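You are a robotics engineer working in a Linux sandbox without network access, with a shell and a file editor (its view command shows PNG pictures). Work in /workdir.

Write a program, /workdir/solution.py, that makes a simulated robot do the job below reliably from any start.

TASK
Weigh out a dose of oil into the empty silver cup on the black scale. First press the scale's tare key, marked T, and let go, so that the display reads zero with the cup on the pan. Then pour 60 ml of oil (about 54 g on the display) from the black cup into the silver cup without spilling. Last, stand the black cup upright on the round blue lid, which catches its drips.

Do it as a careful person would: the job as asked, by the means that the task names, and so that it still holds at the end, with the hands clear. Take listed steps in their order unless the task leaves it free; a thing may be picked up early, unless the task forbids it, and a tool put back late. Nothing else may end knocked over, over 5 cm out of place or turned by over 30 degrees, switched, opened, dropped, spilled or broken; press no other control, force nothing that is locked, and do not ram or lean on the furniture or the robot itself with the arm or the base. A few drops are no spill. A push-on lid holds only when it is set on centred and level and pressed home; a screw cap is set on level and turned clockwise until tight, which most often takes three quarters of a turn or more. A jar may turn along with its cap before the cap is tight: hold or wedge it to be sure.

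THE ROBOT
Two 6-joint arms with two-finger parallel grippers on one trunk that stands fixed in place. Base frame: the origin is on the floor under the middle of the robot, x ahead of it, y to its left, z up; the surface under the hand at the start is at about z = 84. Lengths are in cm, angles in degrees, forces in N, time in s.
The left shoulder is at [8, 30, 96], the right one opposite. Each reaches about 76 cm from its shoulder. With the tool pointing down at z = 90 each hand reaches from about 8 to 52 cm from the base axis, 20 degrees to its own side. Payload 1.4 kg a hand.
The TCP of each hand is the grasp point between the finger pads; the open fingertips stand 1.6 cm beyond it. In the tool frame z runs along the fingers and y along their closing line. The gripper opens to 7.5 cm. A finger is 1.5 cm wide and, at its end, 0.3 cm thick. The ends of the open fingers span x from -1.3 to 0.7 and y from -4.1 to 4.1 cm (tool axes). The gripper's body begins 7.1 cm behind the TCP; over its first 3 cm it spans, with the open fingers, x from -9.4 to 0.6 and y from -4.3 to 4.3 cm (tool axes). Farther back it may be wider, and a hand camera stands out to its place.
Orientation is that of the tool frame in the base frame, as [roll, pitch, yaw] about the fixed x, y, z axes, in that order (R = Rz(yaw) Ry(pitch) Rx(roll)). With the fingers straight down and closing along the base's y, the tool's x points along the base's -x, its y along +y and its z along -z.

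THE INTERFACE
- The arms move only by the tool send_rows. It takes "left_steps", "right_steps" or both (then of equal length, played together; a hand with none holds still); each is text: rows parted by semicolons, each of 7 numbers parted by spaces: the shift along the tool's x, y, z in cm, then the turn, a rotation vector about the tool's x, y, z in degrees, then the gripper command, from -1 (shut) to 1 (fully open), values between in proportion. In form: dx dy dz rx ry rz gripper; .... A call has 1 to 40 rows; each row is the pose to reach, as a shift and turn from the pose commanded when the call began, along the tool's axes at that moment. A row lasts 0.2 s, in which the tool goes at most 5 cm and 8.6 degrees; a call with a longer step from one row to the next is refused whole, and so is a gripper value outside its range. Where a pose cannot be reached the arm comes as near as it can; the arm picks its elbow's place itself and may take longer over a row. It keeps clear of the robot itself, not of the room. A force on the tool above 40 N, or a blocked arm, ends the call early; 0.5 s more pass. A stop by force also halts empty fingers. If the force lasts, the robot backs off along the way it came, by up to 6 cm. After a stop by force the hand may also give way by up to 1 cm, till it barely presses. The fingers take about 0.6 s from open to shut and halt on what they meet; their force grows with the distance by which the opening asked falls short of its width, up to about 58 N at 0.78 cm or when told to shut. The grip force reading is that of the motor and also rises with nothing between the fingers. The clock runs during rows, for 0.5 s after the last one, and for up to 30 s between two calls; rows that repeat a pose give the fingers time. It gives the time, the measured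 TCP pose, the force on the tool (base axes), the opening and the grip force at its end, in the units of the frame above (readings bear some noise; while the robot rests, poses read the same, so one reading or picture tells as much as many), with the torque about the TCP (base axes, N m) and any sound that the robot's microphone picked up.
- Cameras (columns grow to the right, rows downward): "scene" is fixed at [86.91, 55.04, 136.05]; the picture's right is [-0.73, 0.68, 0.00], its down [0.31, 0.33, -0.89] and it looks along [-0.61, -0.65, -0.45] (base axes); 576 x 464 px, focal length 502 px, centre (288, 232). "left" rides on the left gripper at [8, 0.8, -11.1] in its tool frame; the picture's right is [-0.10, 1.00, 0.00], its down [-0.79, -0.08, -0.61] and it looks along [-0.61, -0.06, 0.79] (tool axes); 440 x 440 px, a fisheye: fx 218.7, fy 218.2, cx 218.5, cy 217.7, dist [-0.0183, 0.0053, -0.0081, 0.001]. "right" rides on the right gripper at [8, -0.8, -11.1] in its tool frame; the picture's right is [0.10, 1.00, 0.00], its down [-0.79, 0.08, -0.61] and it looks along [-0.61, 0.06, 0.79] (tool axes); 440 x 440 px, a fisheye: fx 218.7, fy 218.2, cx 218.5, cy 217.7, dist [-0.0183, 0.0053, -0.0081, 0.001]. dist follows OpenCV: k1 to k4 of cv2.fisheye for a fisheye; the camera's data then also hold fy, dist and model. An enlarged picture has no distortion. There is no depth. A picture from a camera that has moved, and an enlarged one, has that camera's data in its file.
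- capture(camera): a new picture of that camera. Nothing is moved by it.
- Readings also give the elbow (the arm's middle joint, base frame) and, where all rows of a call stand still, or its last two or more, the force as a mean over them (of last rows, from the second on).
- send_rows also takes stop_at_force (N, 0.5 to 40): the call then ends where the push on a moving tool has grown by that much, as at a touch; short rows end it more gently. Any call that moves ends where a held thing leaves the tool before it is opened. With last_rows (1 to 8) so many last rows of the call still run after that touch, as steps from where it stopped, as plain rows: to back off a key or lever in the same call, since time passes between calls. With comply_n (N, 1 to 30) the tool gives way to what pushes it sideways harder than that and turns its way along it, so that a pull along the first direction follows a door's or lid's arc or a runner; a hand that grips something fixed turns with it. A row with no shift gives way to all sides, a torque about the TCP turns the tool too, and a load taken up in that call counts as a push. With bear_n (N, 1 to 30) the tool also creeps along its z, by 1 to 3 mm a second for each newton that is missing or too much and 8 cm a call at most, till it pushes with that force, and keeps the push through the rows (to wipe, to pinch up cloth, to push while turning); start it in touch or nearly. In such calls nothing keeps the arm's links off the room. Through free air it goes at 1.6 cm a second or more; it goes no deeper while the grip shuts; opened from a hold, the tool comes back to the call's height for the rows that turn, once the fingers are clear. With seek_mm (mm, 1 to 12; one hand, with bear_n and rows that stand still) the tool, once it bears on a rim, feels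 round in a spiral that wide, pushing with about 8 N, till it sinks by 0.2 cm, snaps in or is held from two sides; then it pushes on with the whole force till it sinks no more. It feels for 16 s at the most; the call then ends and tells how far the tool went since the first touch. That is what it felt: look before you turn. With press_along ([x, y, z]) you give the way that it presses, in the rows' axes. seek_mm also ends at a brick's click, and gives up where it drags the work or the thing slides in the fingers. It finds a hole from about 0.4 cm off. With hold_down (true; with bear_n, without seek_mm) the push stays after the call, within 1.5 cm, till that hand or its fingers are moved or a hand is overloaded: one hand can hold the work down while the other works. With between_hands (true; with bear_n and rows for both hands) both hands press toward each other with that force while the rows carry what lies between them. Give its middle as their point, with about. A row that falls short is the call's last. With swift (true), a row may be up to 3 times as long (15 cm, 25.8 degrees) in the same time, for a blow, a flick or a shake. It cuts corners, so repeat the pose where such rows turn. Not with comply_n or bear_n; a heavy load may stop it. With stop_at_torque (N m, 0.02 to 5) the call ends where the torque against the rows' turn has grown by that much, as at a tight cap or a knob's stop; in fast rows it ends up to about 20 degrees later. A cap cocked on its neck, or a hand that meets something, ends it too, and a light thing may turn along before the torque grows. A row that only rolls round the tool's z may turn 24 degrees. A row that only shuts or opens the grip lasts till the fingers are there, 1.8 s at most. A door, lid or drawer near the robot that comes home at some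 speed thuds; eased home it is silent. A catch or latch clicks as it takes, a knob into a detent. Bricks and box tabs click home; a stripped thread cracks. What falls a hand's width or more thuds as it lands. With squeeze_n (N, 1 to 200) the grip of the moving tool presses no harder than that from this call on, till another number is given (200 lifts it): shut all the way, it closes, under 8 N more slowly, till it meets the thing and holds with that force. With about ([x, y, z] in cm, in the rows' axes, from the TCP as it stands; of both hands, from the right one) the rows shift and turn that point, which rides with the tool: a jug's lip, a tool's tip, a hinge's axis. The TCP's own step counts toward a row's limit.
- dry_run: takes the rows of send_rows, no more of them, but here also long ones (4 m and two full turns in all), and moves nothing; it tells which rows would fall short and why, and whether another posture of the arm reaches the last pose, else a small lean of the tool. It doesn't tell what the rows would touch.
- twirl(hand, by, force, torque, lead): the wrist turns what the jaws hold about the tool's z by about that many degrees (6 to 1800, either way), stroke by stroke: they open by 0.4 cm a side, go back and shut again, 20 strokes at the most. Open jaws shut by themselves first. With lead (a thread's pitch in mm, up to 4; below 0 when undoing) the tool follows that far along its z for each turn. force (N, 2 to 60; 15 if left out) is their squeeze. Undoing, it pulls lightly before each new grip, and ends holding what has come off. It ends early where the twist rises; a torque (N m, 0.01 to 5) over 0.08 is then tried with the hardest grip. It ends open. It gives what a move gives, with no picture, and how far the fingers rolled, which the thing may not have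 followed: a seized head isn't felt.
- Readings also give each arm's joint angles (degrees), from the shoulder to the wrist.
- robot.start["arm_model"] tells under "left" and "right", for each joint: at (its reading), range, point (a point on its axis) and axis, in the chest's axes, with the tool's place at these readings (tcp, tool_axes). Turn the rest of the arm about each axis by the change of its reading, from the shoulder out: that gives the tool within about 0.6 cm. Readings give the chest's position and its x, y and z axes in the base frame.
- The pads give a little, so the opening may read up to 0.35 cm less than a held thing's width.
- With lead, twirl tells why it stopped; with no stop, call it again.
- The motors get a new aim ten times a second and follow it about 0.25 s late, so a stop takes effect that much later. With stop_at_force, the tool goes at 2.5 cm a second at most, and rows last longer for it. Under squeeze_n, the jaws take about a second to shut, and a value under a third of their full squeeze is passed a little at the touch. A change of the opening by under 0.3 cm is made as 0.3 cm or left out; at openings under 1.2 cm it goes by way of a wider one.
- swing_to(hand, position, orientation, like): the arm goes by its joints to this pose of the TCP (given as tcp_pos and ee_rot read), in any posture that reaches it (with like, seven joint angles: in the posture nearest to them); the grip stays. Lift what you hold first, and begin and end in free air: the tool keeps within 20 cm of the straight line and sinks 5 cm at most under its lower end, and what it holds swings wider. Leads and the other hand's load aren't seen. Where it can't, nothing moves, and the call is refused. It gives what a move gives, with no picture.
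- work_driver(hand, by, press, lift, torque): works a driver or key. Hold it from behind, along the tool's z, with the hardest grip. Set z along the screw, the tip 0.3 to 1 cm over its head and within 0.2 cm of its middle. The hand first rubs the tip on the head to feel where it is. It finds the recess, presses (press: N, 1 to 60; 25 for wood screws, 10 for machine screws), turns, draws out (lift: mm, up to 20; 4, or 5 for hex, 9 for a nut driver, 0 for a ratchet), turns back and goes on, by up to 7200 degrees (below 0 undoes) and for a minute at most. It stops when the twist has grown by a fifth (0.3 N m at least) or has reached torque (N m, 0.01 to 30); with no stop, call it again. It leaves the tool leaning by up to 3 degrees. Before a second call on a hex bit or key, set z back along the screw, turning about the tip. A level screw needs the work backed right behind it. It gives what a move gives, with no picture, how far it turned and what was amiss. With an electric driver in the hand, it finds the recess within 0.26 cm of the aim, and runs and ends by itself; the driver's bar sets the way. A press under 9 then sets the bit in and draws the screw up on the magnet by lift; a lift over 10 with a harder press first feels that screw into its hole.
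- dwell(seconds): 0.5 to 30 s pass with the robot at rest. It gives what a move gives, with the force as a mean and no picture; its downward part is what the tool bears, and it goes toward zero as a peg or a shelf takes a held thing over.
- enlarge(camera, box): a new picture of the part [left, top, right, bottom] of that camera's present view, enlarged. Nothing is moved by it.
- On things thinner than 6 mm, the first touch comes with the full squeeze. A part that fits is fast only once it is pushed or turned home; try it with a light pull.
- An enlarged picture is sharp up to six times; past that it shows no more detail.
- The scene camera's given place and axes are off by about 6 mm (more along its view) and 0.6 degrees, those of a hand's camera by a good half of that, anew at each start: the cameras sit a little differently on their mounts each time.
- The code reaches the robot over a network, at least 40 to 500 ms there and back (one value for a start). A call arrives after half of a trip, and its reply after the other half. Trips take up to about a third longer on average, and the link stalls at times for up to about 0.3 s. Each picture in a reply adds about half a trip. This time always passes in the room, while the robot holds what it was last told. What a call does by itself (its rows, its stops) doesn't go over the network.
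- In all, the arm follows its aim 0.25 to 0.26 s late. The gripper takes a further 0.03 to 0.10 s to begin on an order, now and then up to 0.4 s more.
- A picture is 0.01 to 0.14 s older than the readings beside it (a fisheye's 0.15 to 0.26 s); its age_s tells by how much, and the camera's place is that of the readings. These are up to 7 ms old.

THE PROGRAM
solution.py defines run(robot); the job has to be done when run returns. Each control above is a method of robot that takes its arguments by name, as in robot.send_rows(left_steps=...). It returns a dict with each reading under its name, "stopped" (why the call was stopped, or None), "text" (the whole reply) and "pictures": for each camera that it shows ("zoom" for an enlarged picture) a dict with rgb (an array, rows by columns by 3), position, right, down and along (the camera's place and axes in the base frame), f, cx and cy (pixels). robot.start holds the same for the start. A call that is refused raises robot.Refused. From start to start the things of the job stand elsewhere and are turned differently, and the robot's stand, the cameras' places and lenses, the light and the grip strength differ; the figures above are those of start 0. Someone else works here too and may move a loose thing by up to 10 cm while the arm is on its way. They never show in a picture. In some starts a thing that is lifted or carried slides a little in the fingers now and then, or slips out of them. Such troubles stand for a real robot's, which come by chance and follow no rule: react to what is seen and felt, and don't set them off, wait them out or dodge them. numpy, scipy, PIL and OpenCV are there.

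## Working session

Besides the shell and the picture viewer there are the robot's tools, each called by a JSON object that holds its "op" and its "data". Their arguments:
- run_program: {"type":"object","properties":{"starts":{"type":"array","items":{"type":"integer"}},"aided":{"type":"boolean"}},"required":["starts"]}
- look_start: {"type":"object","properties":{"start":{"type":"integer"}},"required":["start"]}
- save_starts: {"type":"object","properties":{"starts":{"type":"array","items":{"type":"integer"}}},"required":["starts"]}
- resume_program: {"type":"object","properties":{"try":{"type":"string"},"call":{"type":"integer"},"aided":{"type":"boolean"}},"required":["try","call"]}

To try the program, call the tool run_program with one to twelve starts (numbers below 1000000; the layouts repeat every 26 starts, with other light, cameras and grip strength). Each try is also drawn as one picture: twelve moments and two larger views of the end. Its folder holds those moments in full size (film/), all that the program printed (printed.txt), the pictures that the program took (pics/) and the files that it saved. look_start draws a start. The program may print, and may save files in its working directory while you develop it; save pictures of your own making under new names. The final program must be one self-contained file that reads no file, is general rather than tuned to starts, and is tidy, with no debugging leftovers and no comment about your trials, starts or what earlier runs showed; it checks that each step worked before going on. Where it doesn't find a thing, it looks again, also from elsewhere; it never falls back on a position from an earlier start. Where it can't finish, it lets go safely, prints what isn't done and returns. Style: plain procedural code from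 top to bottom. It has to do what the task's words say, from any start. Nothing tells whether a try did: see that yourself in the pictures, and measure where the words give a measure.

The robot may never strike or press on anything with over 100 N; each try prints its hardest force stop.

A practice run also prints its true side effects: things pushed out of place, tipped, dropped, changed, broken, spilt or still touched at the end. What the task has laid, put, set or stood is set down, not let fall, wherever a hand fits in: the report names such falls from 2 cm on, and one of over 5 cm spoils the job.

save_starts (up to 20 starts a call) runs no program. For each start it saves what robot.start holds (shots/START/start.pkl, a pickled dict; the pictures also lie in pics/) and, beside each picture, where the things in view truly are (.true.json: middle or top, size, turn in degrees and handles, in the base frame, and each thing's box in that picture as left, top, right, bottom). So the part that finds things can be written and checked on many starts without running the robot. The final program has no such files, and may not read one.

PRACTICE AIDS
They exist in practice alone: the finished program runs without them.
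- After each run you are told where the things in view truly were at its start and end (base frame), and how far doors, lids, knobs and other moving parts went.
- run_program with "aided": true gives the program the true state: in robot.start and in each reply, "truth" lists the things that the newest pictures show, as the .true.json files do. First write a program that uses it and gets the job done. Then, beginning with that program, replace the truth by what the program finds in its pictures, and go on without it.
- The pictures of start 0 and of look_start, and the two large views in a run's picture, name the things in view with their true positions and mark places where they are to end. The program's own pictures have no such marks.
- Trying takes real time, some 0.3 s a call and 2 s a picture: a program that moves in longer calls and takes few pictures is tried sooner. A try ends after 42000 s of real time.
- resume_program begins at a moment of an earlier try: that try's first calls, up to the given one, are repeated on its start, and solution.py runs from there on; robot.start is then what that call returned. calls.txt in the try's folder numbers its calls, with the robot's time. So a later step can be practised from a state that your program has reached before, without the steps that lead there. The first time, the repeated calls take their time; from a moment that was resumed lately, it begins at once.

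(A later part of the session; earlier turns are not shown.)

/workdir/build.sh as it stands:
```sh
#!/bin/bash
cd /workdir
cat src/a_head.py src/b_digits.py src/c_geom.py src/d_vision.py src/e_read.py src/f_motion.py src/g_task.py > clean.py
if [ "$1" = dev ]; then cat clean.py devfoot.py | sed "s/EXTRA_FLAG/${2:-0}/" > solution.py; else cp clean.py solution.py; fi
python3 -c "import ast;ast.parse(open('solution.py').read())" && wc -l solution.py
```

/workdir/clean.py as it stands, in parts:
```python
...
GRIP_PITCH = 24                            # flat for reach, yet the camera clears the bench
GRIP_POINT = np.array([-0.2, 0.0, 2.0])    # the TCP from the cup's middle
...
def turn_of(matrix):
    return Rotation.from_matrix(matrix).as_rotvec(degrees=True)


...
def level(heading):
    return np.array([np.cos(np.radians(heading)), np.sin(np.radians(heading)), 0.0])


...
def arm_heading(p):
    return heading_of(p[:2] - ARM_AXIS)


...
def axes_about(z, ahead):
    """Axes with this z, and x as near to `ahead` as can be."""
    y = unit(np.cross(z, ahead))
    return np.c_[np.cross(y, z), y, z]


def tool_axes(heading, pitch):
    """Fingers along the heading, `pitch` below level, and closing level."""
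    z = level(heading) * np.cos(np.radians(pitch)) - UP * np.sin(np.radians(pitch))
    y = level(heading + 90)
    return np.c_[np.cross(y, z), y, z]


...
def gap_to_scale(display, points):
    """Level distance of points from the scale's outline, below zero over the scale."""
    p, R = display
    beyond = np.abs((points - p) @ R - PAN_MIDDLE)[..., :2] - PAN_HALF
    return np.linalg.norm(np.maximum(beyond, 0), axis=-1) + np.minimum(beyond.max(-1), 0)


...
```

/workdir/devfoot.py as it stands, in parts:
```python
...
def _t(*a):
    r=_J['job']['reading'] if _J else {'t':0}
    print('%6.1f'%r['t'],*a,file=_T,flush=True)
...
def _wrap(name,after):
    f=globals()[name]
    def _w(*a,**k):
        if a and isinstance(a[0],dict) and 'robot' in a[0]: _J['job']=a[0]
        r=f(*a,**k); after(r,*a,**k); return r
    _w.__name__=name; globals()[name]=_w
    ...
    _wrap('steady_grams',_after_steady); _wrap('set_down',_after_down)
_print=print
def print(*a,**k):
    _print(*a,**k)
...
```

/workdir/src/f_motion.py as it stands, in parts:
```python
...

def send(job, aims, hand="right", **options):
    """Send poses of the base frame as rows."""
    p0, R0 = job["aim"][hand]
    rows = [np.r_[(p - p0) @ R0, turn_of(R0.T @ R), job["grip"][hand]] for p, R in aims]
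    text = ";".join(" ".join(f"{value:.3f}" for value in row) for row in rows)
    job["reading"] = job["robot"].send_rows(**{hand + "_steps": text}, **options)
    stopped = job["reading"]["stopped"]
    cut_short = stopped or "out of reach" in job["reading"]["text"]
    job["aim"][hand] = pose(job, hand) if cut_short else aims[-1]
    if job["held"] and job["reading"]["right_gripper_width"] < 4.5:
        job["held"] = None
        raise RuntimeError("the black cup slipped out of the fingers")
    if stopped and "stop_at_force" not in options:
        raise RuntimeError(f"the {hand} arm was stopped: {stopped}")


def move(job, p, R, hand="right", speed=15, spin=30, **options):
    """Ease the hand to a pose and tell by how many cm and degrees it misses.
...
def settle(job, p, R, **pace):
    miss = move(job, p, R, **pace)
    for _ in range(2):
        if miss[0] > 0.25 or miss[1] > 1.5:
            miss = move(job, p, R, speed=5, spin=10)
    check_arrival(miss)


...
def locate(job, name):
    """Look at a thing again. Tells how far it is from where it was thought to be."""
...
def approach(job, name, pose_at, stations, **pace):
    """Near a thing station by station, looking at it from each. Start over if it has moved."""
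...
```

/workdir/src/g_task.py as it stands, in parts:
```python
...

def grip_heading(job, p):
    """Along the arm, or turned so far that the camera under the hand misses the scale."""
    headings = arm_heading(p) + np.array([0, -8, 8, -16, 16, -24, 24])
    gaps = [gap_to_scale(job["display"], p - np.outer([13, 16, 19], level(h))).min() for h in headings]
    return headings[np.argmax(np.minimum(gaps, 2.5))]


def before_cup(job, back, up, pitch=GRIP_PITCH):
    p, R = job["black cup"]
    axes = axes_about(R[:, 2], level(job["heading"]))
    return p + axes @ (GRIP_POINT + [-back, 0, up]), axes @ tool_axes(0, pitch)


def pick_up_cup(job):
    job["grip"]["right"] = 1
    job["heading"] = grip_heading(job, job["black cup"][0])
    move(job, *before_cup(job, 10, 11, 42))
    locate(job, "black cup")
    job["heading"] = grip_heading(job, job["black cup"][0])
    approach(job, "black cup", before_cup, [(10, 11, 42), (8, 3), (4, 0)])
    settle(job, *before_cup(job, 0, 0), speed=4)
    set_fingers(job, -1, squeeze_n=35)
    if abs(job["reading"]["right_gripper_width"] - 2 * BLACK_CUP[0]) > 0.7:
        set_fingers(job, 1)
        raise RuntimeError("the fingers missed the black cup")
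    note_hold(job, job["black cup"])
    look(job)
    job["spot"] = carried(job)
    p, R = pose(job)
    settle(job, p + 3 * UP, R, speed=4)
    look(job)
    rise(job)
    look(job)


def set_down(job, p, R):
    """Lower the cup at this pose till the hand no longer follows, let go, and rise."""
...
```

{"op": "run_program", "data": {"starts": [39], "aided": true}}

```text
start 39: the program ran to its end; ended at 46 s after 171 calls; force stops 0; side effects: none; picture: runs/017_start39/film.png
truly, at the start (base frame, cm): kitchen scale tare button middle [39.4, -22.5, 85.9], slid to -0.0 (shut 0.0, open 0.2); drip cup middle [31.0, -6.0, 88.0], turned 179.0 degrees; oil cup middle [49.8, -17.0, 89.3], turned 0.0 degrees; grease tub lid middle [55.0, 4.0, 84.6], turned 0.0 degrees; counting scale middle [48.0, -17.0, 84.9], turned -90.0 degrees; drill chart middle [39.0, 15.0, 84.0], its own corners [[32.2, 4.1, 84.0], [46.9, 4.9, 84.0], [45.8, 25.9, 84.0], [31.1, 25.1, 84.0]], 100% lying open; route card pasted on hardboard middle [55.0, -41.0, 84.2], turned -86.0 degrees; inspection bench right drawer middle [45.0, -22.0, 68.2], slid to 0.0 (shut 0.0, open 38.0); clutch tester lever middle [61.0, 13.6, 95.4], turned to -0.0 degrees (shut 0.0, open 70.0); route card pasted on hardboard middle [55.0, -57.0, 84.2], turned -86.0 degrees; rubber stamp middle [70.0, -41.0, 87.9], turned -90.0 degrees; nut tray middle [76.0, -17.0, 86.0], turned -90.0 degrees; test report middle [39.5, -68.0, 84.0], its own corners [[31.7, -78.2, 84.0], [46.5, -78.8, 84.0], [47.3, -57.8, 84.0], [32.5, -57.2, 84.0]], 100% lying open; flange nut middle [78.8, -23.0, 85.2], turned -78.0 degrees; ink pad middle [72.0, -55.0, 84.7], turned -90.0 degrees; flange nut middle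 [78.8, -17.0, 85.2], turned -92.0 degrees
truly, at the end (base frame, cm): drip cup middle [31.0, -6.0, 88.0], turned 179.0 degrees; oil cup middle [49.8, -17.0, 89.3], turned 0.0 degrees; grease tub lid middle [55.0, 4.0, 84.6], turned 0.0 degrees; drill chart middle [39.0, 15.0, 84.0], its own corners [[32.2, 4.1, 84.0], [46.9, 4.9, 84.0], [45.8, 25.9, 84.0], [31.1, 25.1, 84.0]], 100% lying open; counting scale middle [48.0, -17.0, 84.9], turned -90.0 degrees; clutch tester lever middle [61.0, 13.6, 95.4], turned to -0.0 degrees (shut 0.0, open 70.0); inspection bench middle drawer middle [45.0, 25.0, 68.2], slid to 0.0 (shut 0.0, open 38.0); inspection bench right drawer middle [45.0, -22.0, 68.2], slid to 0.0 (shut 0.0, open 38.0)
truly, parts that move: kitchen scale tare button slides from 0 (shut) to 2 (open) mm: -0 at the start, -0 to -0 on the way, -0 at the end; inspection bench right drawer slides from 0 (shut) to 380 (open) mm: 0 at the start, 0 to 0 on the way, 0 at the end; clutch tester lever turns from 0 (shut) to 70 (open) degrees: -0 at the start, -0 to -0 on the way, -0 at the end; inspection bench middle drawer slides from 0 (shut) to 380 (open) mm: 0 at the start, 0 to 0 on the way, 0 at the end
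{'stopped': None, 'text': "right hand would fall short: row 2 (row 2: the arm would meet the robot's body; short by 5.3 cm and 0.0 degrees; no clear posture reaches the last pose from here; it does with the tool turned by [-18.0, 15.0, -19.0] degrees about the base axes)", 'right hand would fall short': "row 2 (row 2: the arm would meet the robot's body; short by 5.3 cm and 0.0 degrees; no clear posture reaches the last pose from here; it does with the tool turned by [-18.0, 15.0, -19.0] degrees about the base axes)", 'truth': [{'name': 'kitchen scale tare button', 'centre': [39.4, -22.5, 85.9], 'handles': [[39.4, -22.5, 86.1]], 'moves': 'slides', 'axis': [0.0, 0.0, -1.0], 'now': -0.0, 'shut_open': [0.0, 0.2]}, {'name': 'drip cup', 'centre': [31.0, -6.0, 88.0], 'size': [6.4, 6.2, 8.0], 'yaw': 179.0, 'tilt': 0, 'foot_top_z': [84.0, 92.0]}, {'name': 'oil cup', 'centre': [49.8, -17.0, 89.3], 'size': [6.4, 6.2, 7.0], 'yaw': 0.0, 'tilt': 0, 'foot_top_z': [85.8, 92.8]}, {'name': 'grease tub lid', 'centre': [55.0, 4.0, 84.6], 'size': [11.6, 11.6, 1.2], 'yaw': 0.0, 'tilt': 0, 'foot_top_z': [84.0, 85.2]}, {'name': 'drill chart', 'centre': [39.0, 15.0, 84.0], 'corners': [[45.8, 25.9, 84.0], [31.1, 25.1, 84.0], [32.2, 4.1, 84.0], [46.9, 4.9, 84.0]], 'top_z': 84.2, 'own_corners': [[32.2, 4.1, 84.0], [46.9, 4.9, 84.0], [45.8, 25.9, 84.0], [31.1, 25.1, 84.0]], 'lies_open': 1.0}, {'name': 'counting scale', 'centre': [48.0, -17.0, 84.9], 'size': [17.0, 22.0, 1.8], 'yaw': -90.0, 'tilt': 0, 'foot_top_z': [84.0, 85.8]}, {'name': 'clutch tester lever', 'centre': [61.0, 13.6, 95.4], 'handles': [[61.0, 6.5, 96.1]], 'moves': 'turns', 'axis': [0.0, 0.0, -1.0], 'pivot': [61.0, 26.0, 94.3], 'now': -0.0, 'shut_open': [0.0, 70.0]}, {'name': 'inspection bench right drawer', 'centre': [45.0, -22.0, 68.2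], 'handles': [[28.6, -22.0, 72.7]], 'moves': 'slides', 'axis': [-1.0, 0.0, 0.0], 'now': 0.0, 'shut_open': [0.0, 38.0]}]}
every row is in reach
```

```bash
cd /workdir; cat runs/017_start39/map.txt; ./build.sh dev 0
```

```text
86 24 -16 BBBBBBB
86 24 0 BBBBB..
86 24 16 JJJ....
86 24 28 .......
86 28 -16 BBBBBBB
86 28 0 BBBBB..
86 28 16 J......
86 28 28 .......
86 33 -16 BBBBBBB
86 33 0 BBBBB..
86 33 16 B......
86 33 28 .......
89 24 -16 BBBBBB.
89 24 0 JBBBB..
89 24 16 .......
89 24 28 .......
89 28 -16 BBBBBB.
89 28 0 BBBB...
89 28 16 .......
89 28 28 .......
89 33 -16 BB.....
89 33 0 .......
89 33 16 .......
89 33 28 .......
904 solution.py
```

```bash
cd /workdir; python3 - <<'E'
def sub(f,a,b):
    s=open(f).read(); assert s.count(a)==1,(f,a,s.count(a)); open(f,'w').write(s.replace(a,b))
f='src/f_motion.py'
sub(f,'''def send(job, aims, hand="right", **options):
    """Send poses of the base frame as rows."""
    p0, R0 = job["aim"][hand]
    rows = [np.r_[(p - p0) @ R0, turn_of(R0.T @ R), job["grip"][hand]] for p, R in aims]
    text = ";".join(" ".join(f"{value:.3f}" for value in row) for row in rows)
    job["reading"] = job["robot"].send_rows(**{hand + "_steps": text}, **options)
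''','''def as_rows(job, aims, hand):
    """Poses of the base frame as the argument of send_rows."""
    p0, R0 = job["aim"][hand]
    rows = [np.r_[(p - p0) @ R0, turn_of(R0.T @ R), job["grip"][hand]] for p, R in aims]
    return {hand + "_steps": ";".join(" ".join(f"{value:.3f}" for value in row) for row in rows)}


def can_reach(job, aims):
    return "fall short" not in job["robot"].dry_run(**as_rows(job, aims, "right"))["text"]


def send(job, aims, hand="right", **options):
    job["reading"] = job["robot"].send_rows(**as_rows(job, aims, hand), **options)
''')
f='src/g_task.py'
s=open(f).read(); i=s.index('def grip_heading'); j=s.index('    settle(job, *before_cup(job, 0, 0), speed=4)')
s=s[:i]+'''def before_cup(job, back, up, pitch=GRIP_PITCH):
    p, R = job["black cup"]
    axes = axes_about(R[:, 2], level(job["heading"]))
    return p + axes @ (GRIP_POINT + [-back, 0, up]), axes @ tool_axes(0, pitch)


def choose_heading(job):
    """Along the arm, or so far turned that the camera under the hand misses scale and robot."""
    p = job["black cup"][0]
    headings = arm_heading(p) + np.array([0, -8, 8, -16, 16, -24, 24, 32])
    gaps = [gap_to_scale(job["display"], p - np.outer([13, 16, 19], level(heading))).min()
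            for heading in headings]
    headings = headings[np.argsort(-np.minimum(gaps, 2.5), kind="stable")]
    wide_way = [(10, 11, 42), (9, 2), (5, -1.5), (0, -1.5)]
    for heading in headings:
        job["heading"] = heading
        if can_reach(job, [before_cup(job, *station) for station in wide_way]):
            return
    job["heading"] = headings[0]


def pick_up_cup(job):
    job["grip"]["right"] = 1
    choose_heading(job)
    move(job, *before_cup(job, 10, 11, 42))
    locate(job, "black cup")
    choose_heading(job)
    approach(job, "black cup", before_cup, [(10, 11, 42), (8, 3), (4, 0)])
'''+s[j:]
open(f,'w').write(s)
s=open('devfoot.py').read()
s=s.replace("_print=print\n","_wrap('can_reach',lambda r,job,aims:_t('  can_reach',r,'off %.0f'%(job['heading']-arm_heading(job['black cup'][0]))))\n_print=print\n")
open('devfoot.py','w').write(s)
E
./build.sh dev 0; grep -h "find cup\|find lid" runs/016_start19/trace.txt runs/016_start25/trace.txt | cut -c1-110
```

```text
920 solution.py
   8.2   find cup r 30.0 seen 1.00 43.1 9.9 88.8 | d -4.9 9.9 0.8 | lean 0.0 -2.7 0.0
   8.2   find lid r 30.0 seen 0.86 64.9 14.7 86.9 | d 16.9 14.7 2.3 | lean 0.7 -3.2 -0.0
  31.2   find cup r 4 seen 1.00 39.9 10.5 90.1 | d -3.1 0.6 1.4 | lean 3.5 -1.0 -0.0
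  32.5   find cup r 4 seen 1.00 40.0 10.4 90.2 | d 0.0 -0.1 0.1 | lean 3.5 -0.6 -0.1
  35.7   find cup r 4 seen 0.97 39.2 9.7 90.5 | d -0.7 -0.8 0.3 | lean 3.7 0.3 0.1
  38.0   find cup r 4 seen 0.93 38.8 9.6 90.4 | d -0.4 -0.0 -0.1 | lean 5.1 -0.4 0.1
 156.7   find lid r 4 seen 1.00 60.8 16.4 87.4 | d -4.1 1.7 0.5 | lean 4.8 -2.3 -0.1
 160.1   find lid r 4 seen 0.98 60.0 16.4 87.0 | d -0.8 0.0 -0.3 | lean 5.1 -1.8 0.3
 177.6   find lid r 30.0 seen 0.77 64.3 13.8 87.2 | d 16.3 13.8 2.6 | lean -0.5 -1.8 0.0
 177.6   find cup r 30.0 seen 0.42 64.2 14.1 91.9 | d 16.2 14.1 3.9 | lean -0.4 -0.5 0.0
 180.2   find cup r 30.0 seen 1.00 63.7 16.5 91.5 | d 15.7 16.5 3.5 | lean 1.5 -0.3 0.1
   8.1   find cup r 30.0 seen 1.00 46.2 6.6 88.7 | d -1.8 6.6 0.7 | lean 1.4 -0.8 0.0
   8.1   find lid r 30.0 seen 0.87 67.3 12.0 86.1 | d 19.3 12.0 1.5 | lean 2.2 -1.9 -0.0
  32.5   find cup r 4 seen 1.00 44.9 6.5 89.3 | d -1.3 -0.2 0.6 | lean 3.0 -0.6 0.1
  33.6   find cup r 4 seen 1.00 44.9 6.4 89.4 | d 0.0 -0.0 0.1 | lean 2.7 -0.0 0.1
  36.6   find cup r 4 seen 0.98 44.4 5.7 89.8 | d -0.5 -0.7 0.4 | lean 3.1 -0.7 0.0
  39.3   find cup r 4 seen 1.00 44.2 5.5 89.7 | d -0.2 -0.2 -0.1 | lean 3.4 -1.2 -0.1
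 150.9   find lid r 4 seen 1.00 65.8 11.1 86.8 | d -1.5 -0.9 0.7 | lean 3.2 -2.3 -0.0
 155.2   find lid r 4 seen 1.00 65.4 10.8 86.4 | d -0.3 -0.2 -0.4 | lean 3.3 -2.2 0.1
 171.3   find lid r 30.0 seen 0.66 72.1 14.2 82.3 | d 24.1 14.2 -2.3 | lean -1.0 -4.0 0.0
 171.3   find cup r 30.0 seen 0.86 69.3 12.5 90.0 | d 21.3 12.5 2.0 | lean 1.6 -0.5 -0.0
```

```bash
cd /workdir; ls; cat build.sh; wc -l src/*; cat src/a_head* src/c_geom*
```

```text
__pycache__
base.py
build.sh
cal.py
camlib.py
clean.py
core.py
devfoot.py
ex1.py
ex2.py
ex3.py
ex4.py
ex5.py
ex6.py
inkv.py
kin.py
labels.json
lm.py
mkdig.py
mont.py
ocr0.py
ocrchk.py
pics
reach.py
rep.py
runs
shots
solution.py
src
start0
t1.py
t10.py
t11.py
t12.py
t13.py
t2.py
t3.py
t4.py
t5.py
t6.py
t7.py
t8.py
t9.py
tv.py
v
vis0.py
#!/bin/bash
cd /workdir
cat src/a_head.py src/b_digits.py src/c_geom.py src/d_vision.py src/e_read.py src/f_motion.py src/g_task.py > clean.py
if [ "$1" = dev ]; then cat clean.py devfoot.py | sed "s/EXTRA_FLAG/${2:-0}/" > solution.py; else cp clean.py solution.py; fi
python3 -c "import ast;ast.parse(open('solution.py').read())" && wc -l solution.py
   45 src/a_head.py
   17 src/b_digits.py
   61 src/c_geom.py
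  195 src/d_vision.py
   33 src/e_read.py
  244 src/f_motion.py
  225 src/g_task.py
  820 total
"""Tare the scale, pour 54 g of oil into the silver cup, stand the black cup on the blue lid.

The right hand does the work and steers by its own camera; the left camera reads the
display during the pour. Lengths are in cm, angles in degrees. A place is a pair of a
position and a rotation matrix in the base frame, as the arm that looked at it reads it.
"""
import cv2
import numpy as np
from scipy.spatial.transform import Rotation

UP = np.array([0.0, 0.0, 1.0])
UPRIGHT = np.eye(3)
BENCH = 84.0
DOSE = 54                                  # grams

# The things: radius at the top, radius at the foot, height.
BLACK_CUP = (3.15, 2.87, 8.0)
SILVER_MOUTH = (2.95, 2.95, 0.0)
LID = (5.8, 5.8, 1.2)
SILVER_HEIGHT = 7.0

# The scale, from the middle of its display: x away from the reader, y to the reader's left.
DISPLAY = (2.55, 6.2)
PAN_HEIGHT = 1.8
PAN_MIDDLE = np.array([8.6, 0.0, 0.0])
PAN_HALF = np.array([11.0, 8.5])
KEY = np.array([0.0, -5.5, 0.3])

# The right arm and its hold on the black cup.
ARM_AXIS = np.array([6.0, -30.0])
SHOULDER = (2.0, 96.0)                     # out from that axis, and height
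ARM_LENGTH = 50.5                          # shoulder to wrist, with the elbow still bent
WRIST = np.array([-4.4, 0.0, -24.0])       # in the tool frame
FINGERTIP = np.array([-0.3, 0.0, 1.6])     # in the tool frame
GRIP_PITCH = 24                            # flat for reach, yet the camera clears the bench
GRIP_POINT = np.array([-0.2, 0.0, 2.0])    # the TCP from the cup's middle
POUR_YAW = -35                             # the hand's heading from the arm's line
POUR_SIDE = -45                            # the oil leaves here, clear of the finger
START_TILT = 25                            # no oil runs yet

# Where the hands look from.
CLEAR_HEIGHT = 104.0
WORK_AREA, WORK_RADIUS = (48.0, 0.0), 30.0
VIEWPOINTS = [(37, -14, 20, 66), (42, -2, 35, 55), (30, -20, 35, 80), (42, -24, 5, 66)]
WATCH_POINTS = [((-4, 28, 19), -80, 55), ((-9, 25, 21), -68, 60)]

# ---------------------------------------------------------------- geometry

def turn(vector):
    return Rotation.from_rotvec(vector, degrees=True).as_matrix()


def turn_of(matrix):
    return Rotation.from_matrix(matrix).as_rotvec(degrees=True)


def unit(v):
    return v / np.linalg.norm(v, axis=-1, keepdims=True)


def level(heading):
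    return np.array([np.cos(np.radians(heading)), np.sin(np.radians(heading)), 0.0])


def heading_of(v):
    return np.degrees(np.arctan2(v[..., 1], v[..., 0]))


def arm_heading(p):
    return heading_of(p[:2] - ARM_AXIS)


def arm_distance(p):
    return np.linalg.norm(p[:2] - ARM_AXIS)


def angle_between(a, b):
    return np.degrees(np.arccos(np.clip(unit(a) @ unit(b), -1, 1)))


def axes_about(z, ahead):
    """Axes with this z, and x as near to `ahead` as can be."""
    y = unit(np.cross(z, ahead))
    return np.c_[np.cross(y, z), y, z]


def tool_axes(heading, pitch):
    """Fingers along the heading, `pitch` below level, and closing level."""
    z = level(heading) * np.cos(np.radians(pitch)) - UP * np.sin(np.radians(pitch))
    y = level(heading + 90)
    return np.c_[np.cross(y, z), y, z]


def within_reach(p, R):
    """This position of the right hand, drawn back as far as the arm would be overstretched."""
    wrist = p + R @ WRIST
    farthest = SHOULDER[0] + np.sqrt(max(ARM_LENGTH**2 - (wrist[2] - SHOULDER[1])**2, 0))
    return p - level(arm_heading(wrist)) * max(arm_distance(wrist) - farthest, 0)


def gap_to_scale(display, points):
    """Level distance of points from the scale's outline, below zero over the scale."""
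    p, R = display
    beyond = np.abs((points - p) @ R - PAN_MIDDLE)[..., :2] - PAN_HALF
    return np.linalg.norm(np.maximum(beyond, 0), axis=-1) + np.minimum(beyond.max(-1), 0)
```

```bash
cd /workdir; cat src/f_motion*
```

```text
# ---------------------------------------------------------------- moving

def pose(job, hand="right"):
    angles = Rotation.from_euler("xyz", job["reading"][hand + "_ee_rot"], degrees=True)
    return np.array(job["reading"][hand + "_tcp_pos"]), angles.as_matrix()


def as_rows(job, aims, hand):
    """Poses of the base frame as the argument of send_rows."""
    p0, R0 = job["aim"][hand]
    rows = [np.r_[(p - p0) @ R0, turn_of(R0.T @ R), job["grip"][hand]] for p, R in aims]
    return {hand + "_steps": ";".join(" ".join(f"{value:.3f}" for value in row) for row in rows)}


def can_reach(job, aims):
    return "fall short" not in job["robot"].dry_run(**as_rows(job, aims, "right"))["text"]


def send(job, aims, hand="right", **options):
    job["reading"] = job["robot"].send_rows(**as_rows(job, aims, hand), **options)
    stopped = job["reading"]["stopped"]
    cut_short = stopped or "out of reach" in job["reading"]["text"]
    job["aim"][hand] = pose(job, hand) if cut_short else aims[-1]
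    if job["held"] and job["reading"]["right_gripper_width"] < 4.5:
        job["held"] = None
        raise RuntimeError("the black cup slipped out of the fingers")
    if stopped and "stop_at_force" not in options:
        raise RuntimeError(f"the {hand} arm was stopped: {stopped}")


def move(job, p, R, hand="right", speed=15, spin=30, **options):
    """Ease the hand to a pose and tell by how many cm and degrees it misses.

    The aim moves by what the reading lacks, which undoes the arm's sag.
    """
    p = within_reach(p, R) if hand == "right" else p
    (p0, R0), (p1, R1) = job["aim"][hand], pose(job, hand)
    shift, by = p - p1, turn_of(R0 @ R1.T @ R @ R0.T)
    seconds = max(np.linalg.norm(shift) / speed, np.linalg.norm(by) / spin)
    count = int(np.clip(np.ceil(7.5 * seconds), 1, 39))
    shares = np.minimum(np.arange(1, count + 2) / count, 1)
    aims = [(p0 + k * shift, turn(k * by) @ R0) for k in shares**2 * (3 - 2 * shares)]
    send(job, aims, hand, **options)
    p1, R1 = pose(job, hand)
    return np.linalg.norm(p1 - p), np.linalg.norm(turn_of(R1 @ R.T))


def settle(job, p, R, **pace):
    miss = move(job, p, R, **pace)
    for _ in range(2):
        if miss[0] > 0.25 or miss[1] > 1.5:
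            miss = move(job, p, R, speed=5, spin=10)
    check_arrival(miss)


def check_arrival(miss):
    if miss[0] > 2.5 or miss[1] > 7:
        raise RuntimeError("the right hand does not get to where it is sent")


def set_fingers(job, command, **options):
    job["grip"]["right"] = command
    send(job, [job["aim"]["right"]] * 6, **options)


def park_left(job):
    move(job, np.array([34.0, 30.0, CLEAR_HEIGHT + 2]), tool_axes(0, 80), "left", speed=22)


def rise(job):
    """Lift the right hand straight up, its fingers no steeper than the wrist allows there."""
    p, R = pose(job)
    if p[2] < CLEAR_HEIGHT - 1:
        too_steep = max(angle_between(R[:, 2], UP) - 90 - 66, 0)
        move(job, np.array([*p[:2], CLEAR_HEIGHT]), R @ turn([0, -too_steep, 0]), speed=8)


def carrying(job, place):
    """The hand's pose that brings the held cup to this place."""
    R = place[1] @ job["held"][1].T
    return place[0] - R @ job["held"][0], R


def standing(job, place):
    """The same for standing it there, with a little lean if it has swung or the place is far."""
    swing = turn_of(tool_axes(0, GRIP_PITCH) @ job["held"][1])[1]
    lean = np.clip(swing - np.interp(arm_distance(place[0]), [69, 72], [0, 4.5]), -10, 8)
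    edge = BLACK_CUP[1] * abs(np.sin(np.radians(lean)))
    return carrying(job, (place[0] + edge * UP, place[1] @ turn([0, lean, 0])))


def carried(job):
    """The held cup's place, with its x toward the fingertips."""
    p, R = pose(job)
    return p + R @ job["held"][0], R @ job["held"][1]


# ---------------------------------------------------------------- looking

def look(job, hand="right"):
    """A picture from the hand at rest. The right camera also checks how the held cup sits."""
    pic = job["robot"].capture(camera=hand)["pictures"][hand]
    if hand == "right" and job["held"]:
        follow_cup(job, pic)
        if not holds_well(job):
            raise RuntimeError("the black cup has slid too far in the fingers")
    return pic


def follow_cup(job, pic):
    """Note it if the cup has slid along its axis or swung about the line between the pads."""
    (p, R), (tcp, axes) = carried(job), pose(job)
    image, solid = brightness(pic), round_solid(BLACK_CUP)
    place, seen = fit_outline(pic, image, solid, (p, R), 0.7, 1.0)
    if seen < 0.65:
        guesses = [(tcp + swing @ (p - tcp - slide * R[:, 2]), swing @ R)
                   for swing in turn(np.outer([0, -12, 12], axes[:, 1])) for slide in range(-1, 4)]
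        other = max((fit_outline(pic, image, solid, guess, 1.0, 1.0, 6.0) for guess in guesses),
                    key=lambda fit: fit[1])
        if other[1] > seen + 0.08:
            place, seen = other
    shifted = np.linalg.norm(place[0] - p) > 0.25 or angle_between(place[1][:, 2], R[:, 2]) > 2
    if seen > 0.38 and shifted:
        note_hold(job, place)


def note_hold(job, cup):
    p, R = pose(job)
    job["held"] = (cup[0] - p) @ R, R.T @ axes_about(cup[1][:, 2], R[:, 2])


def holds_well(job):
    offset, axes = job["held"]
    strayed = np.linalg.norm(-offset @ axes - GRIP_POINT)
    return strayed < 1.3 and angle_between(axes[:, 2], UP @ tool_axes(0, GRIP_PITCH)) < 14


def find(job, pic, name, guess, radius):
    if name == "display":
        return find_display(pic, guess, radius + 4)
    if name == "black cup":
        return find_black_cup(pic, job["display"], guess, radius)
    if name == "silver cup":
        return find_silver_mouth(pic, job["display"], guess, radius)
    return find_lid(pic, guess, radius)


def search_area(job, name):
    """Middle and radius of the area in which a thing can be."""
    if name == "silver cup":
        p, R = job["display"]
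        return p + R @ (PAN_MIDDLE + UP * SILVER_HEIGHT), 9
    height = {"display": PAN_HEIGHT, "black cup": BLACK_CUP[2] / 2, "lid": LID[2] / 2}[name]
    return np.array([*WORK_AREA, BENCH + height]), WORK_RADIUS


def survey(job, names):
    """Search the bench from one viewpoint after another till these things are found."""
    rise(job)
    for x, y, heading, pitch in VIEWPOINTS:
        p = np.array([x, y, CLEAR_HEIGHT + 7])
        if job["held"]:
            move(job, *carrying(job, (p, turn(UP * heading))), speed=8, spin=20)
        else:
            move(job, p, tool_axes(heading, pitch), speed=22)
        pic = look(job)
        for name in list(names):
            place = find(job, pic, name, *search_area(job, name))
            if place:
                job[name] = place
                names = [other for other in names if other != name]
            elif name == "display":
                break
        if not names:
            return
    raise RuntimeError(f"cannot find the {names[0]}")


def locate(job, name):
    """Look at a thing again. Tells how far it is from where it was thought to be."""
    pic, before = look(job), job[name][0]
    place = find(job, pic, name, before, 4) or find(job, pic, name, before, 14)
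    if not place:
        survey(job, ["display", name] if name == "silver cup" else [name])
        return np.inf
    job[name] = place
    return np.linalg.norm(place[0] - before)


def approach(job, name, pose_at, stations, **pace):
    """Near a thing station by station, looking at it from each. Start over if it has moved."""
    for _ in range(4):
        for index, station in enumerate(stations):
            settle(job, *pose_at(job, *station), **pace)
            if locate(job, name) > (2 if index else 5):
                break
        else:
            return
        rise(job)
    raise RuntimeError(f"the {name} does not stay in one place")


def box_round(pic, point, radius):
    half = np.clip(radius * pic["f"] / np.linalg.norm(point - pic["position"]), 36, 150)
    middle = np.clip(project(pic, point), half, len(pic["rgb"]) - half)
    return [int(value) for value in np.r_[middle - half, middle + half]]


def enlarge(job, hand, box):
    return job["robot"].enlarge(camera=hand, box=box)["pictures"]["zoom"]


def watch_display(job, hand):
    """Find the display in this hand's view and choose the part of the view to read."""
    pic, guess = look(job, hand), job["display"][0]
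    place = find_display(enlarge(job, hand, box_round(pic, guess, 10)), guess, 12)
    place = place or find_display(pic, guess, 18)
    if not place:
        raise RuntimeError(f"the {hand} camera does not see the display")
    job["watch"] = hand, box_round(pic, place[0], 5), place


def read_display(job):
    hand, box, place = job["watch"]
    for _ in range(3):
        zoom = enlarge(job, hand, box)
        face, seen = fit_display(zoom, brightness(zoom), place)
        grams = read_digits(zoom, face) if seen > 0.7 else None
        if grams is not None:
            return grams
    raise RuntimeError("cannot read the display")


def steady_grams(job):
    """The display's number once it has stopped changing."""
    grams = read_display(job)
    for _ in range(8):
        job["reading"] = job["robot"].dwell(seconds=1.0)
        before, grams = grams, read_display(job)
        if grams == before:
            break
    return grams
```

```bash
cd /workdir; cat src/g_task*
```

```text
# ---------------------------------------------------------------- taring

def over_key(job, height):
    p, R = job["display"]
    key = p + R @ KEY
    axes = tool_axes(arm_heading(key), np.interp(arm_distance(key), [46, 62], [78, 55]))
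    return key + height * R[:, 2] - axes @ FINGERTIP, axes


def tare(job):
    job["grip"]["right"] = 1
    survey(job, ["display", "silver cup", "black cup", "lid"])
    job["grip"]["right"] = -1
    for force in (10, 18, 28):
        approach(job, "display", over_key, [(7,), (2.5,)])
        settle(job, *over_key(job, 1.5), speed=5)
        move(job, *over_key(job, -2 - force / 10), speed=3, stop_at_force=force)
        move(job, *over_key(job, 7))
        job["reading"] = job["robot"].dwell(seconds=1.0)
        watch_display(job, "right")
        if steady_grams(job) == 0:
            return
    raise RuntimeError("the display does not read zero")


# ---------------------------------------------------------------- handling the black cup

def before_cup(job, back, up, pitch=GRIP_PITCH):
    p, R = job["black cup"]
    axes = axes_about(R[:, 2], level(job["heading"]))
    return p + axes @ (GRIP_POINT + [-back, 0, up]), axes @ tool_axes(0, pitch)


def choose_heading(job):
    """Along the arm, or so far turned that the camera under the hand misses scale and robot."""
    p = job["black cup"][0]
    headings = arm_heading(p) + np.array([0, -8, 8, -16, 16, -24, 24, 32])
    gaps = [gap_to_scale(job["display"], p - np.outer([13, 16, 19], level(heading))).min()
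            for heading in headings]
    headings = headings[np.argsort(-np.minimum(gaps, 2.5), kind="stable")]
    wide_way = [(10, 11, 42), (9, 2), (5, -1.5), (0, -1.5)]
    for heading in headings:
        job["heading"] = heading
        if can_reach(job, [before_cup(job, *station) for station in wide_way]):
            return
    job["heading"] = headings[0]


def pick_up_cup(job):
    job["grip"]["right"] = 1
    choose_heading(job)
    move(job, *before_cup(job, 10, 11, 42))
    locate(job, "black cup")
    choose_heading(job)
    approach(job, "black cup", before_cup, [(10, 11, 42), (8, 3), (4, 0)])
    settle(job, *before_cup(job, 0, 0), speed=4)
    set_fingers(job, -1, squeeze_n=35)
    if abs(job["reading"]["right_gripper_width"] - 2 * BLACK_CUP[0]) > 0.7:
        set_fingers(job, 1)
        raise RuntimeError("the fingers missed the black cup")
    note_hold(job, job["black cup"])
    look(job)
    job["spot"] = carried(job)
    p, R = pose(job)
    settle(job, p + 3 * UP, R, speed=4)
    look(job)
    rise(job)
    look(job)


def set_down(job, p, R):
    """Lower the cup at this pose till the hand no longer follows, let go, and rise."""
    settle(job, p + UP, R, speed=4)
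    (aim, axes), heights = job["aim"]["right"], [np.inf, pose(job)[0][2]]
    for depth in np.arange(0.5, 6.1, 0.5):
        send(job, [(aim - UP * (depth - rest), axes) for rest in (0.25, 0)])
        heights.append(pose(job)[0][2])
        if heights[-1] < p[2] + 0.5 and heights[-3] - heights[-1] < 0.2:
            break
    else:
        raise RuntimeError("the black cup does not come to rest")
    job["black cup"], job["held"] = carried(job), None
    set_fingers(job, 1)
    rise(job)


def put_cup_back(job):
    """Stand the cup where it was taken from, coming from above if it has left that spot."""
    if job["held"]:
        p, R = job["spot"]
        if np.linalg.norm((carried(job)[0] - p)[:2]) > 2:
            rise(job)
            settle(job, *carrying(job, (p + 12 * UP, R)), speed=8, spin=20)
        set_down(job, *standing(job, job["spot"]))


# ---------------------------------------------------------------- pouring

def pour_pose(job, tilt, short=0.0, up=0.0):
    """The lip over the silver cup's middle, as low as the black cup's wall clears the rim."""
    p = job["silver cup"][0]
    axes = axes_about(job["plumb"], level(arm_heading(p) + POUR_YAW))
    side = level(POUR_SIDE)
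    tipped = axes @ turn(np.cross(UP, side) * tilt)
    slant = np.radians(max(tilt, START_TILT))
    gap = (1.5 + 3.3 * np.cos(slant)) / np.sin(slant)
    lip = p + axes @ (side * (0.2 - short) + UP * (gap + up))
    return carrying(job, (lip - tipped @ (side * BLACK_CUP[0] + UP * BLACK_CUP[2] / 2), tipped))


def tilt_now(job):
    return angle_between(carried(job)[1][:, 2], job["plumb"])


def tilt_to(job, tilt):
    """Follow the part of the silver cup's mouth that shows beside the black cup, and tilt on."""
    pic = look(job)
    image, cup = brightness(pic), carried(job)
    hidden = project(pic, cup[0] + outline(pic, 1.06 * round_solid(BLACK_CUP), cup, 40))
    cv2.fillConvexPoly(image, np.int32(hidden), 0)
    mouth = round_solid(SILVER_MOUTH)
    place, seen = fit_outline(pic, image, mouth, job["silver cup"], 1.5, 0.15, 0.5)
    if seen < np.interp(tilt, [START_TILT, 65], [0.35, 0.08]):
        raise RuntimeError("the silver cup is no longer under the lip")
    job["silver cup"] = place
    check_arrival(move(job, *pour_pose(job, tilt), speed=4, spin=8))


def meter_out(job):
    """Tilt in steps that shrink as the dose nears. The last gram runs while tipping back."""
    grams = read_display(job)
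    while grams < DOSE - 1:
        tilt = tilt_now(job)
        if tilt > 95:
            raise RuntimeError(f"the black cup ran dry at {grams} g")
        job["drained to"] = max(job["drained to"], tilt)
        dry_step = min(job["drained to"] - 5 - tilt, 8)
        tilt_to(job, tilt + max(np.clip((DOSE - grams) / 7, 0.4, 2.5), dry_step))
        grams = steady_grams(job) if grams > 15 else read_display(job)
    move(job, *pour_pose(job, START_TILT), speed=8, spin=25)


def pour(job):
    if not job["held"]:
        pick_up_cup(job)
    job["plumb"] = UP
    approach(job, "silver cup", pour_pose, [(0, 7, 3), (0, 5, 0.5)], speed=8, spin=20)
    job["plumb"] = job["silver cup"][1][:, 2]
    offset, heading, pitch = WATCH_POINTS[job["attempt"] % len(WATCH_POINTS)]
    try:
        move(job, job["display"][0] + offset, tool_axes(heading, pitch), "left")
        watch_display(job, "left")
        for _ in range(3):
            grams = steady_grams(job)
            if grams >= DOSE - 2:
                job["poured"] = grams
                return
            settle(job, *pour_pose(job, START_TILT), speed=4, spin=12)
            meter_out(job)
        raise RuntimeError("the dose does not hold")
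    finally:
        if job["held"]:
            move(job, *pour_pose(job, 0, 5, 1.5), speed=6, spin=20)


# ---------------------------------------------------------------- the lid

def over_lid(job, back, up):
    """The hand's pose with the cup this far short of the lid's middle and above its top."""
    p, R = job["lid"]
    axes = axes_about(R[:, 2], level(arm_heading(p)))
    return standing(job, (p + axes @ [-back, 0, (LID[2] + BLACK_CUP[2]) / 2 + up], axes))


def seen_on_lid(job):
    survey(job, ["lid", "black cup"])
    (cup, axes), lid = job["black cup"], job["lid"][0]
    return np.linalg.norm((cup - lid)[:2]) < 0.65 * LID[0] and angle_between(axes[:, 2], UP) < 15


def stand_on_lid(job):
    if not job["held"]:
        if seen_on_lid(job):
            return
        pick_up_cup(job)
    approach(job, "lid", over_lid, [(9, 9), (2.5, 3.5)], speed=8, spin=20)
    set_down(job, *over_lid(job, 1, 0))
    if not seen_on_lid(job):
        raise RuntimeError("the black cup does not stand on the lid")


# ---------------------------------------------------------------- the job

def carry_out(job, step):
    """Try a step until it works, each time from a clear height and with no doubtful hold."""
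    for attempt in range(10):
        job["attempt"] = attempt
        try:
            park_left(job)
            if job["held"] and not holds_well(job):
                put_cup_back(job)
            rise(job)
            step(job)
            return True
        except (RuntimeError, job["robot"].Refused) as trouble:
            print(f"{step.__name__}: {trouble}")
    return False


def run(robot):
    job = {"robot": robot, "reading": robot.start, "grip": {"left": 1, "right": 1},
           "held": None, "drained to": 0}
    job["aim"] = {hand: pose(job, hand) for hand in ("left", "right")}
    steps = [(tare, "taring the scale"),
             (pour, f"pouring {DOSE} g of oil"),
             (stand_on_lid, "standing the black cup on the lid")]
    for index, (step, _) in enumerate(steps):
        if not carry_out(job, step):
            carry_out(job, put_cup_back)
            print("Not done:", ", ".join(words for _, words in steps[index:]))
            return
    verdict = "Done" if job["poured"] <= DOSE + 5 else "Not done, too much oil"
    print(f"{verdict}: the display read {job['poured']} g.")
```

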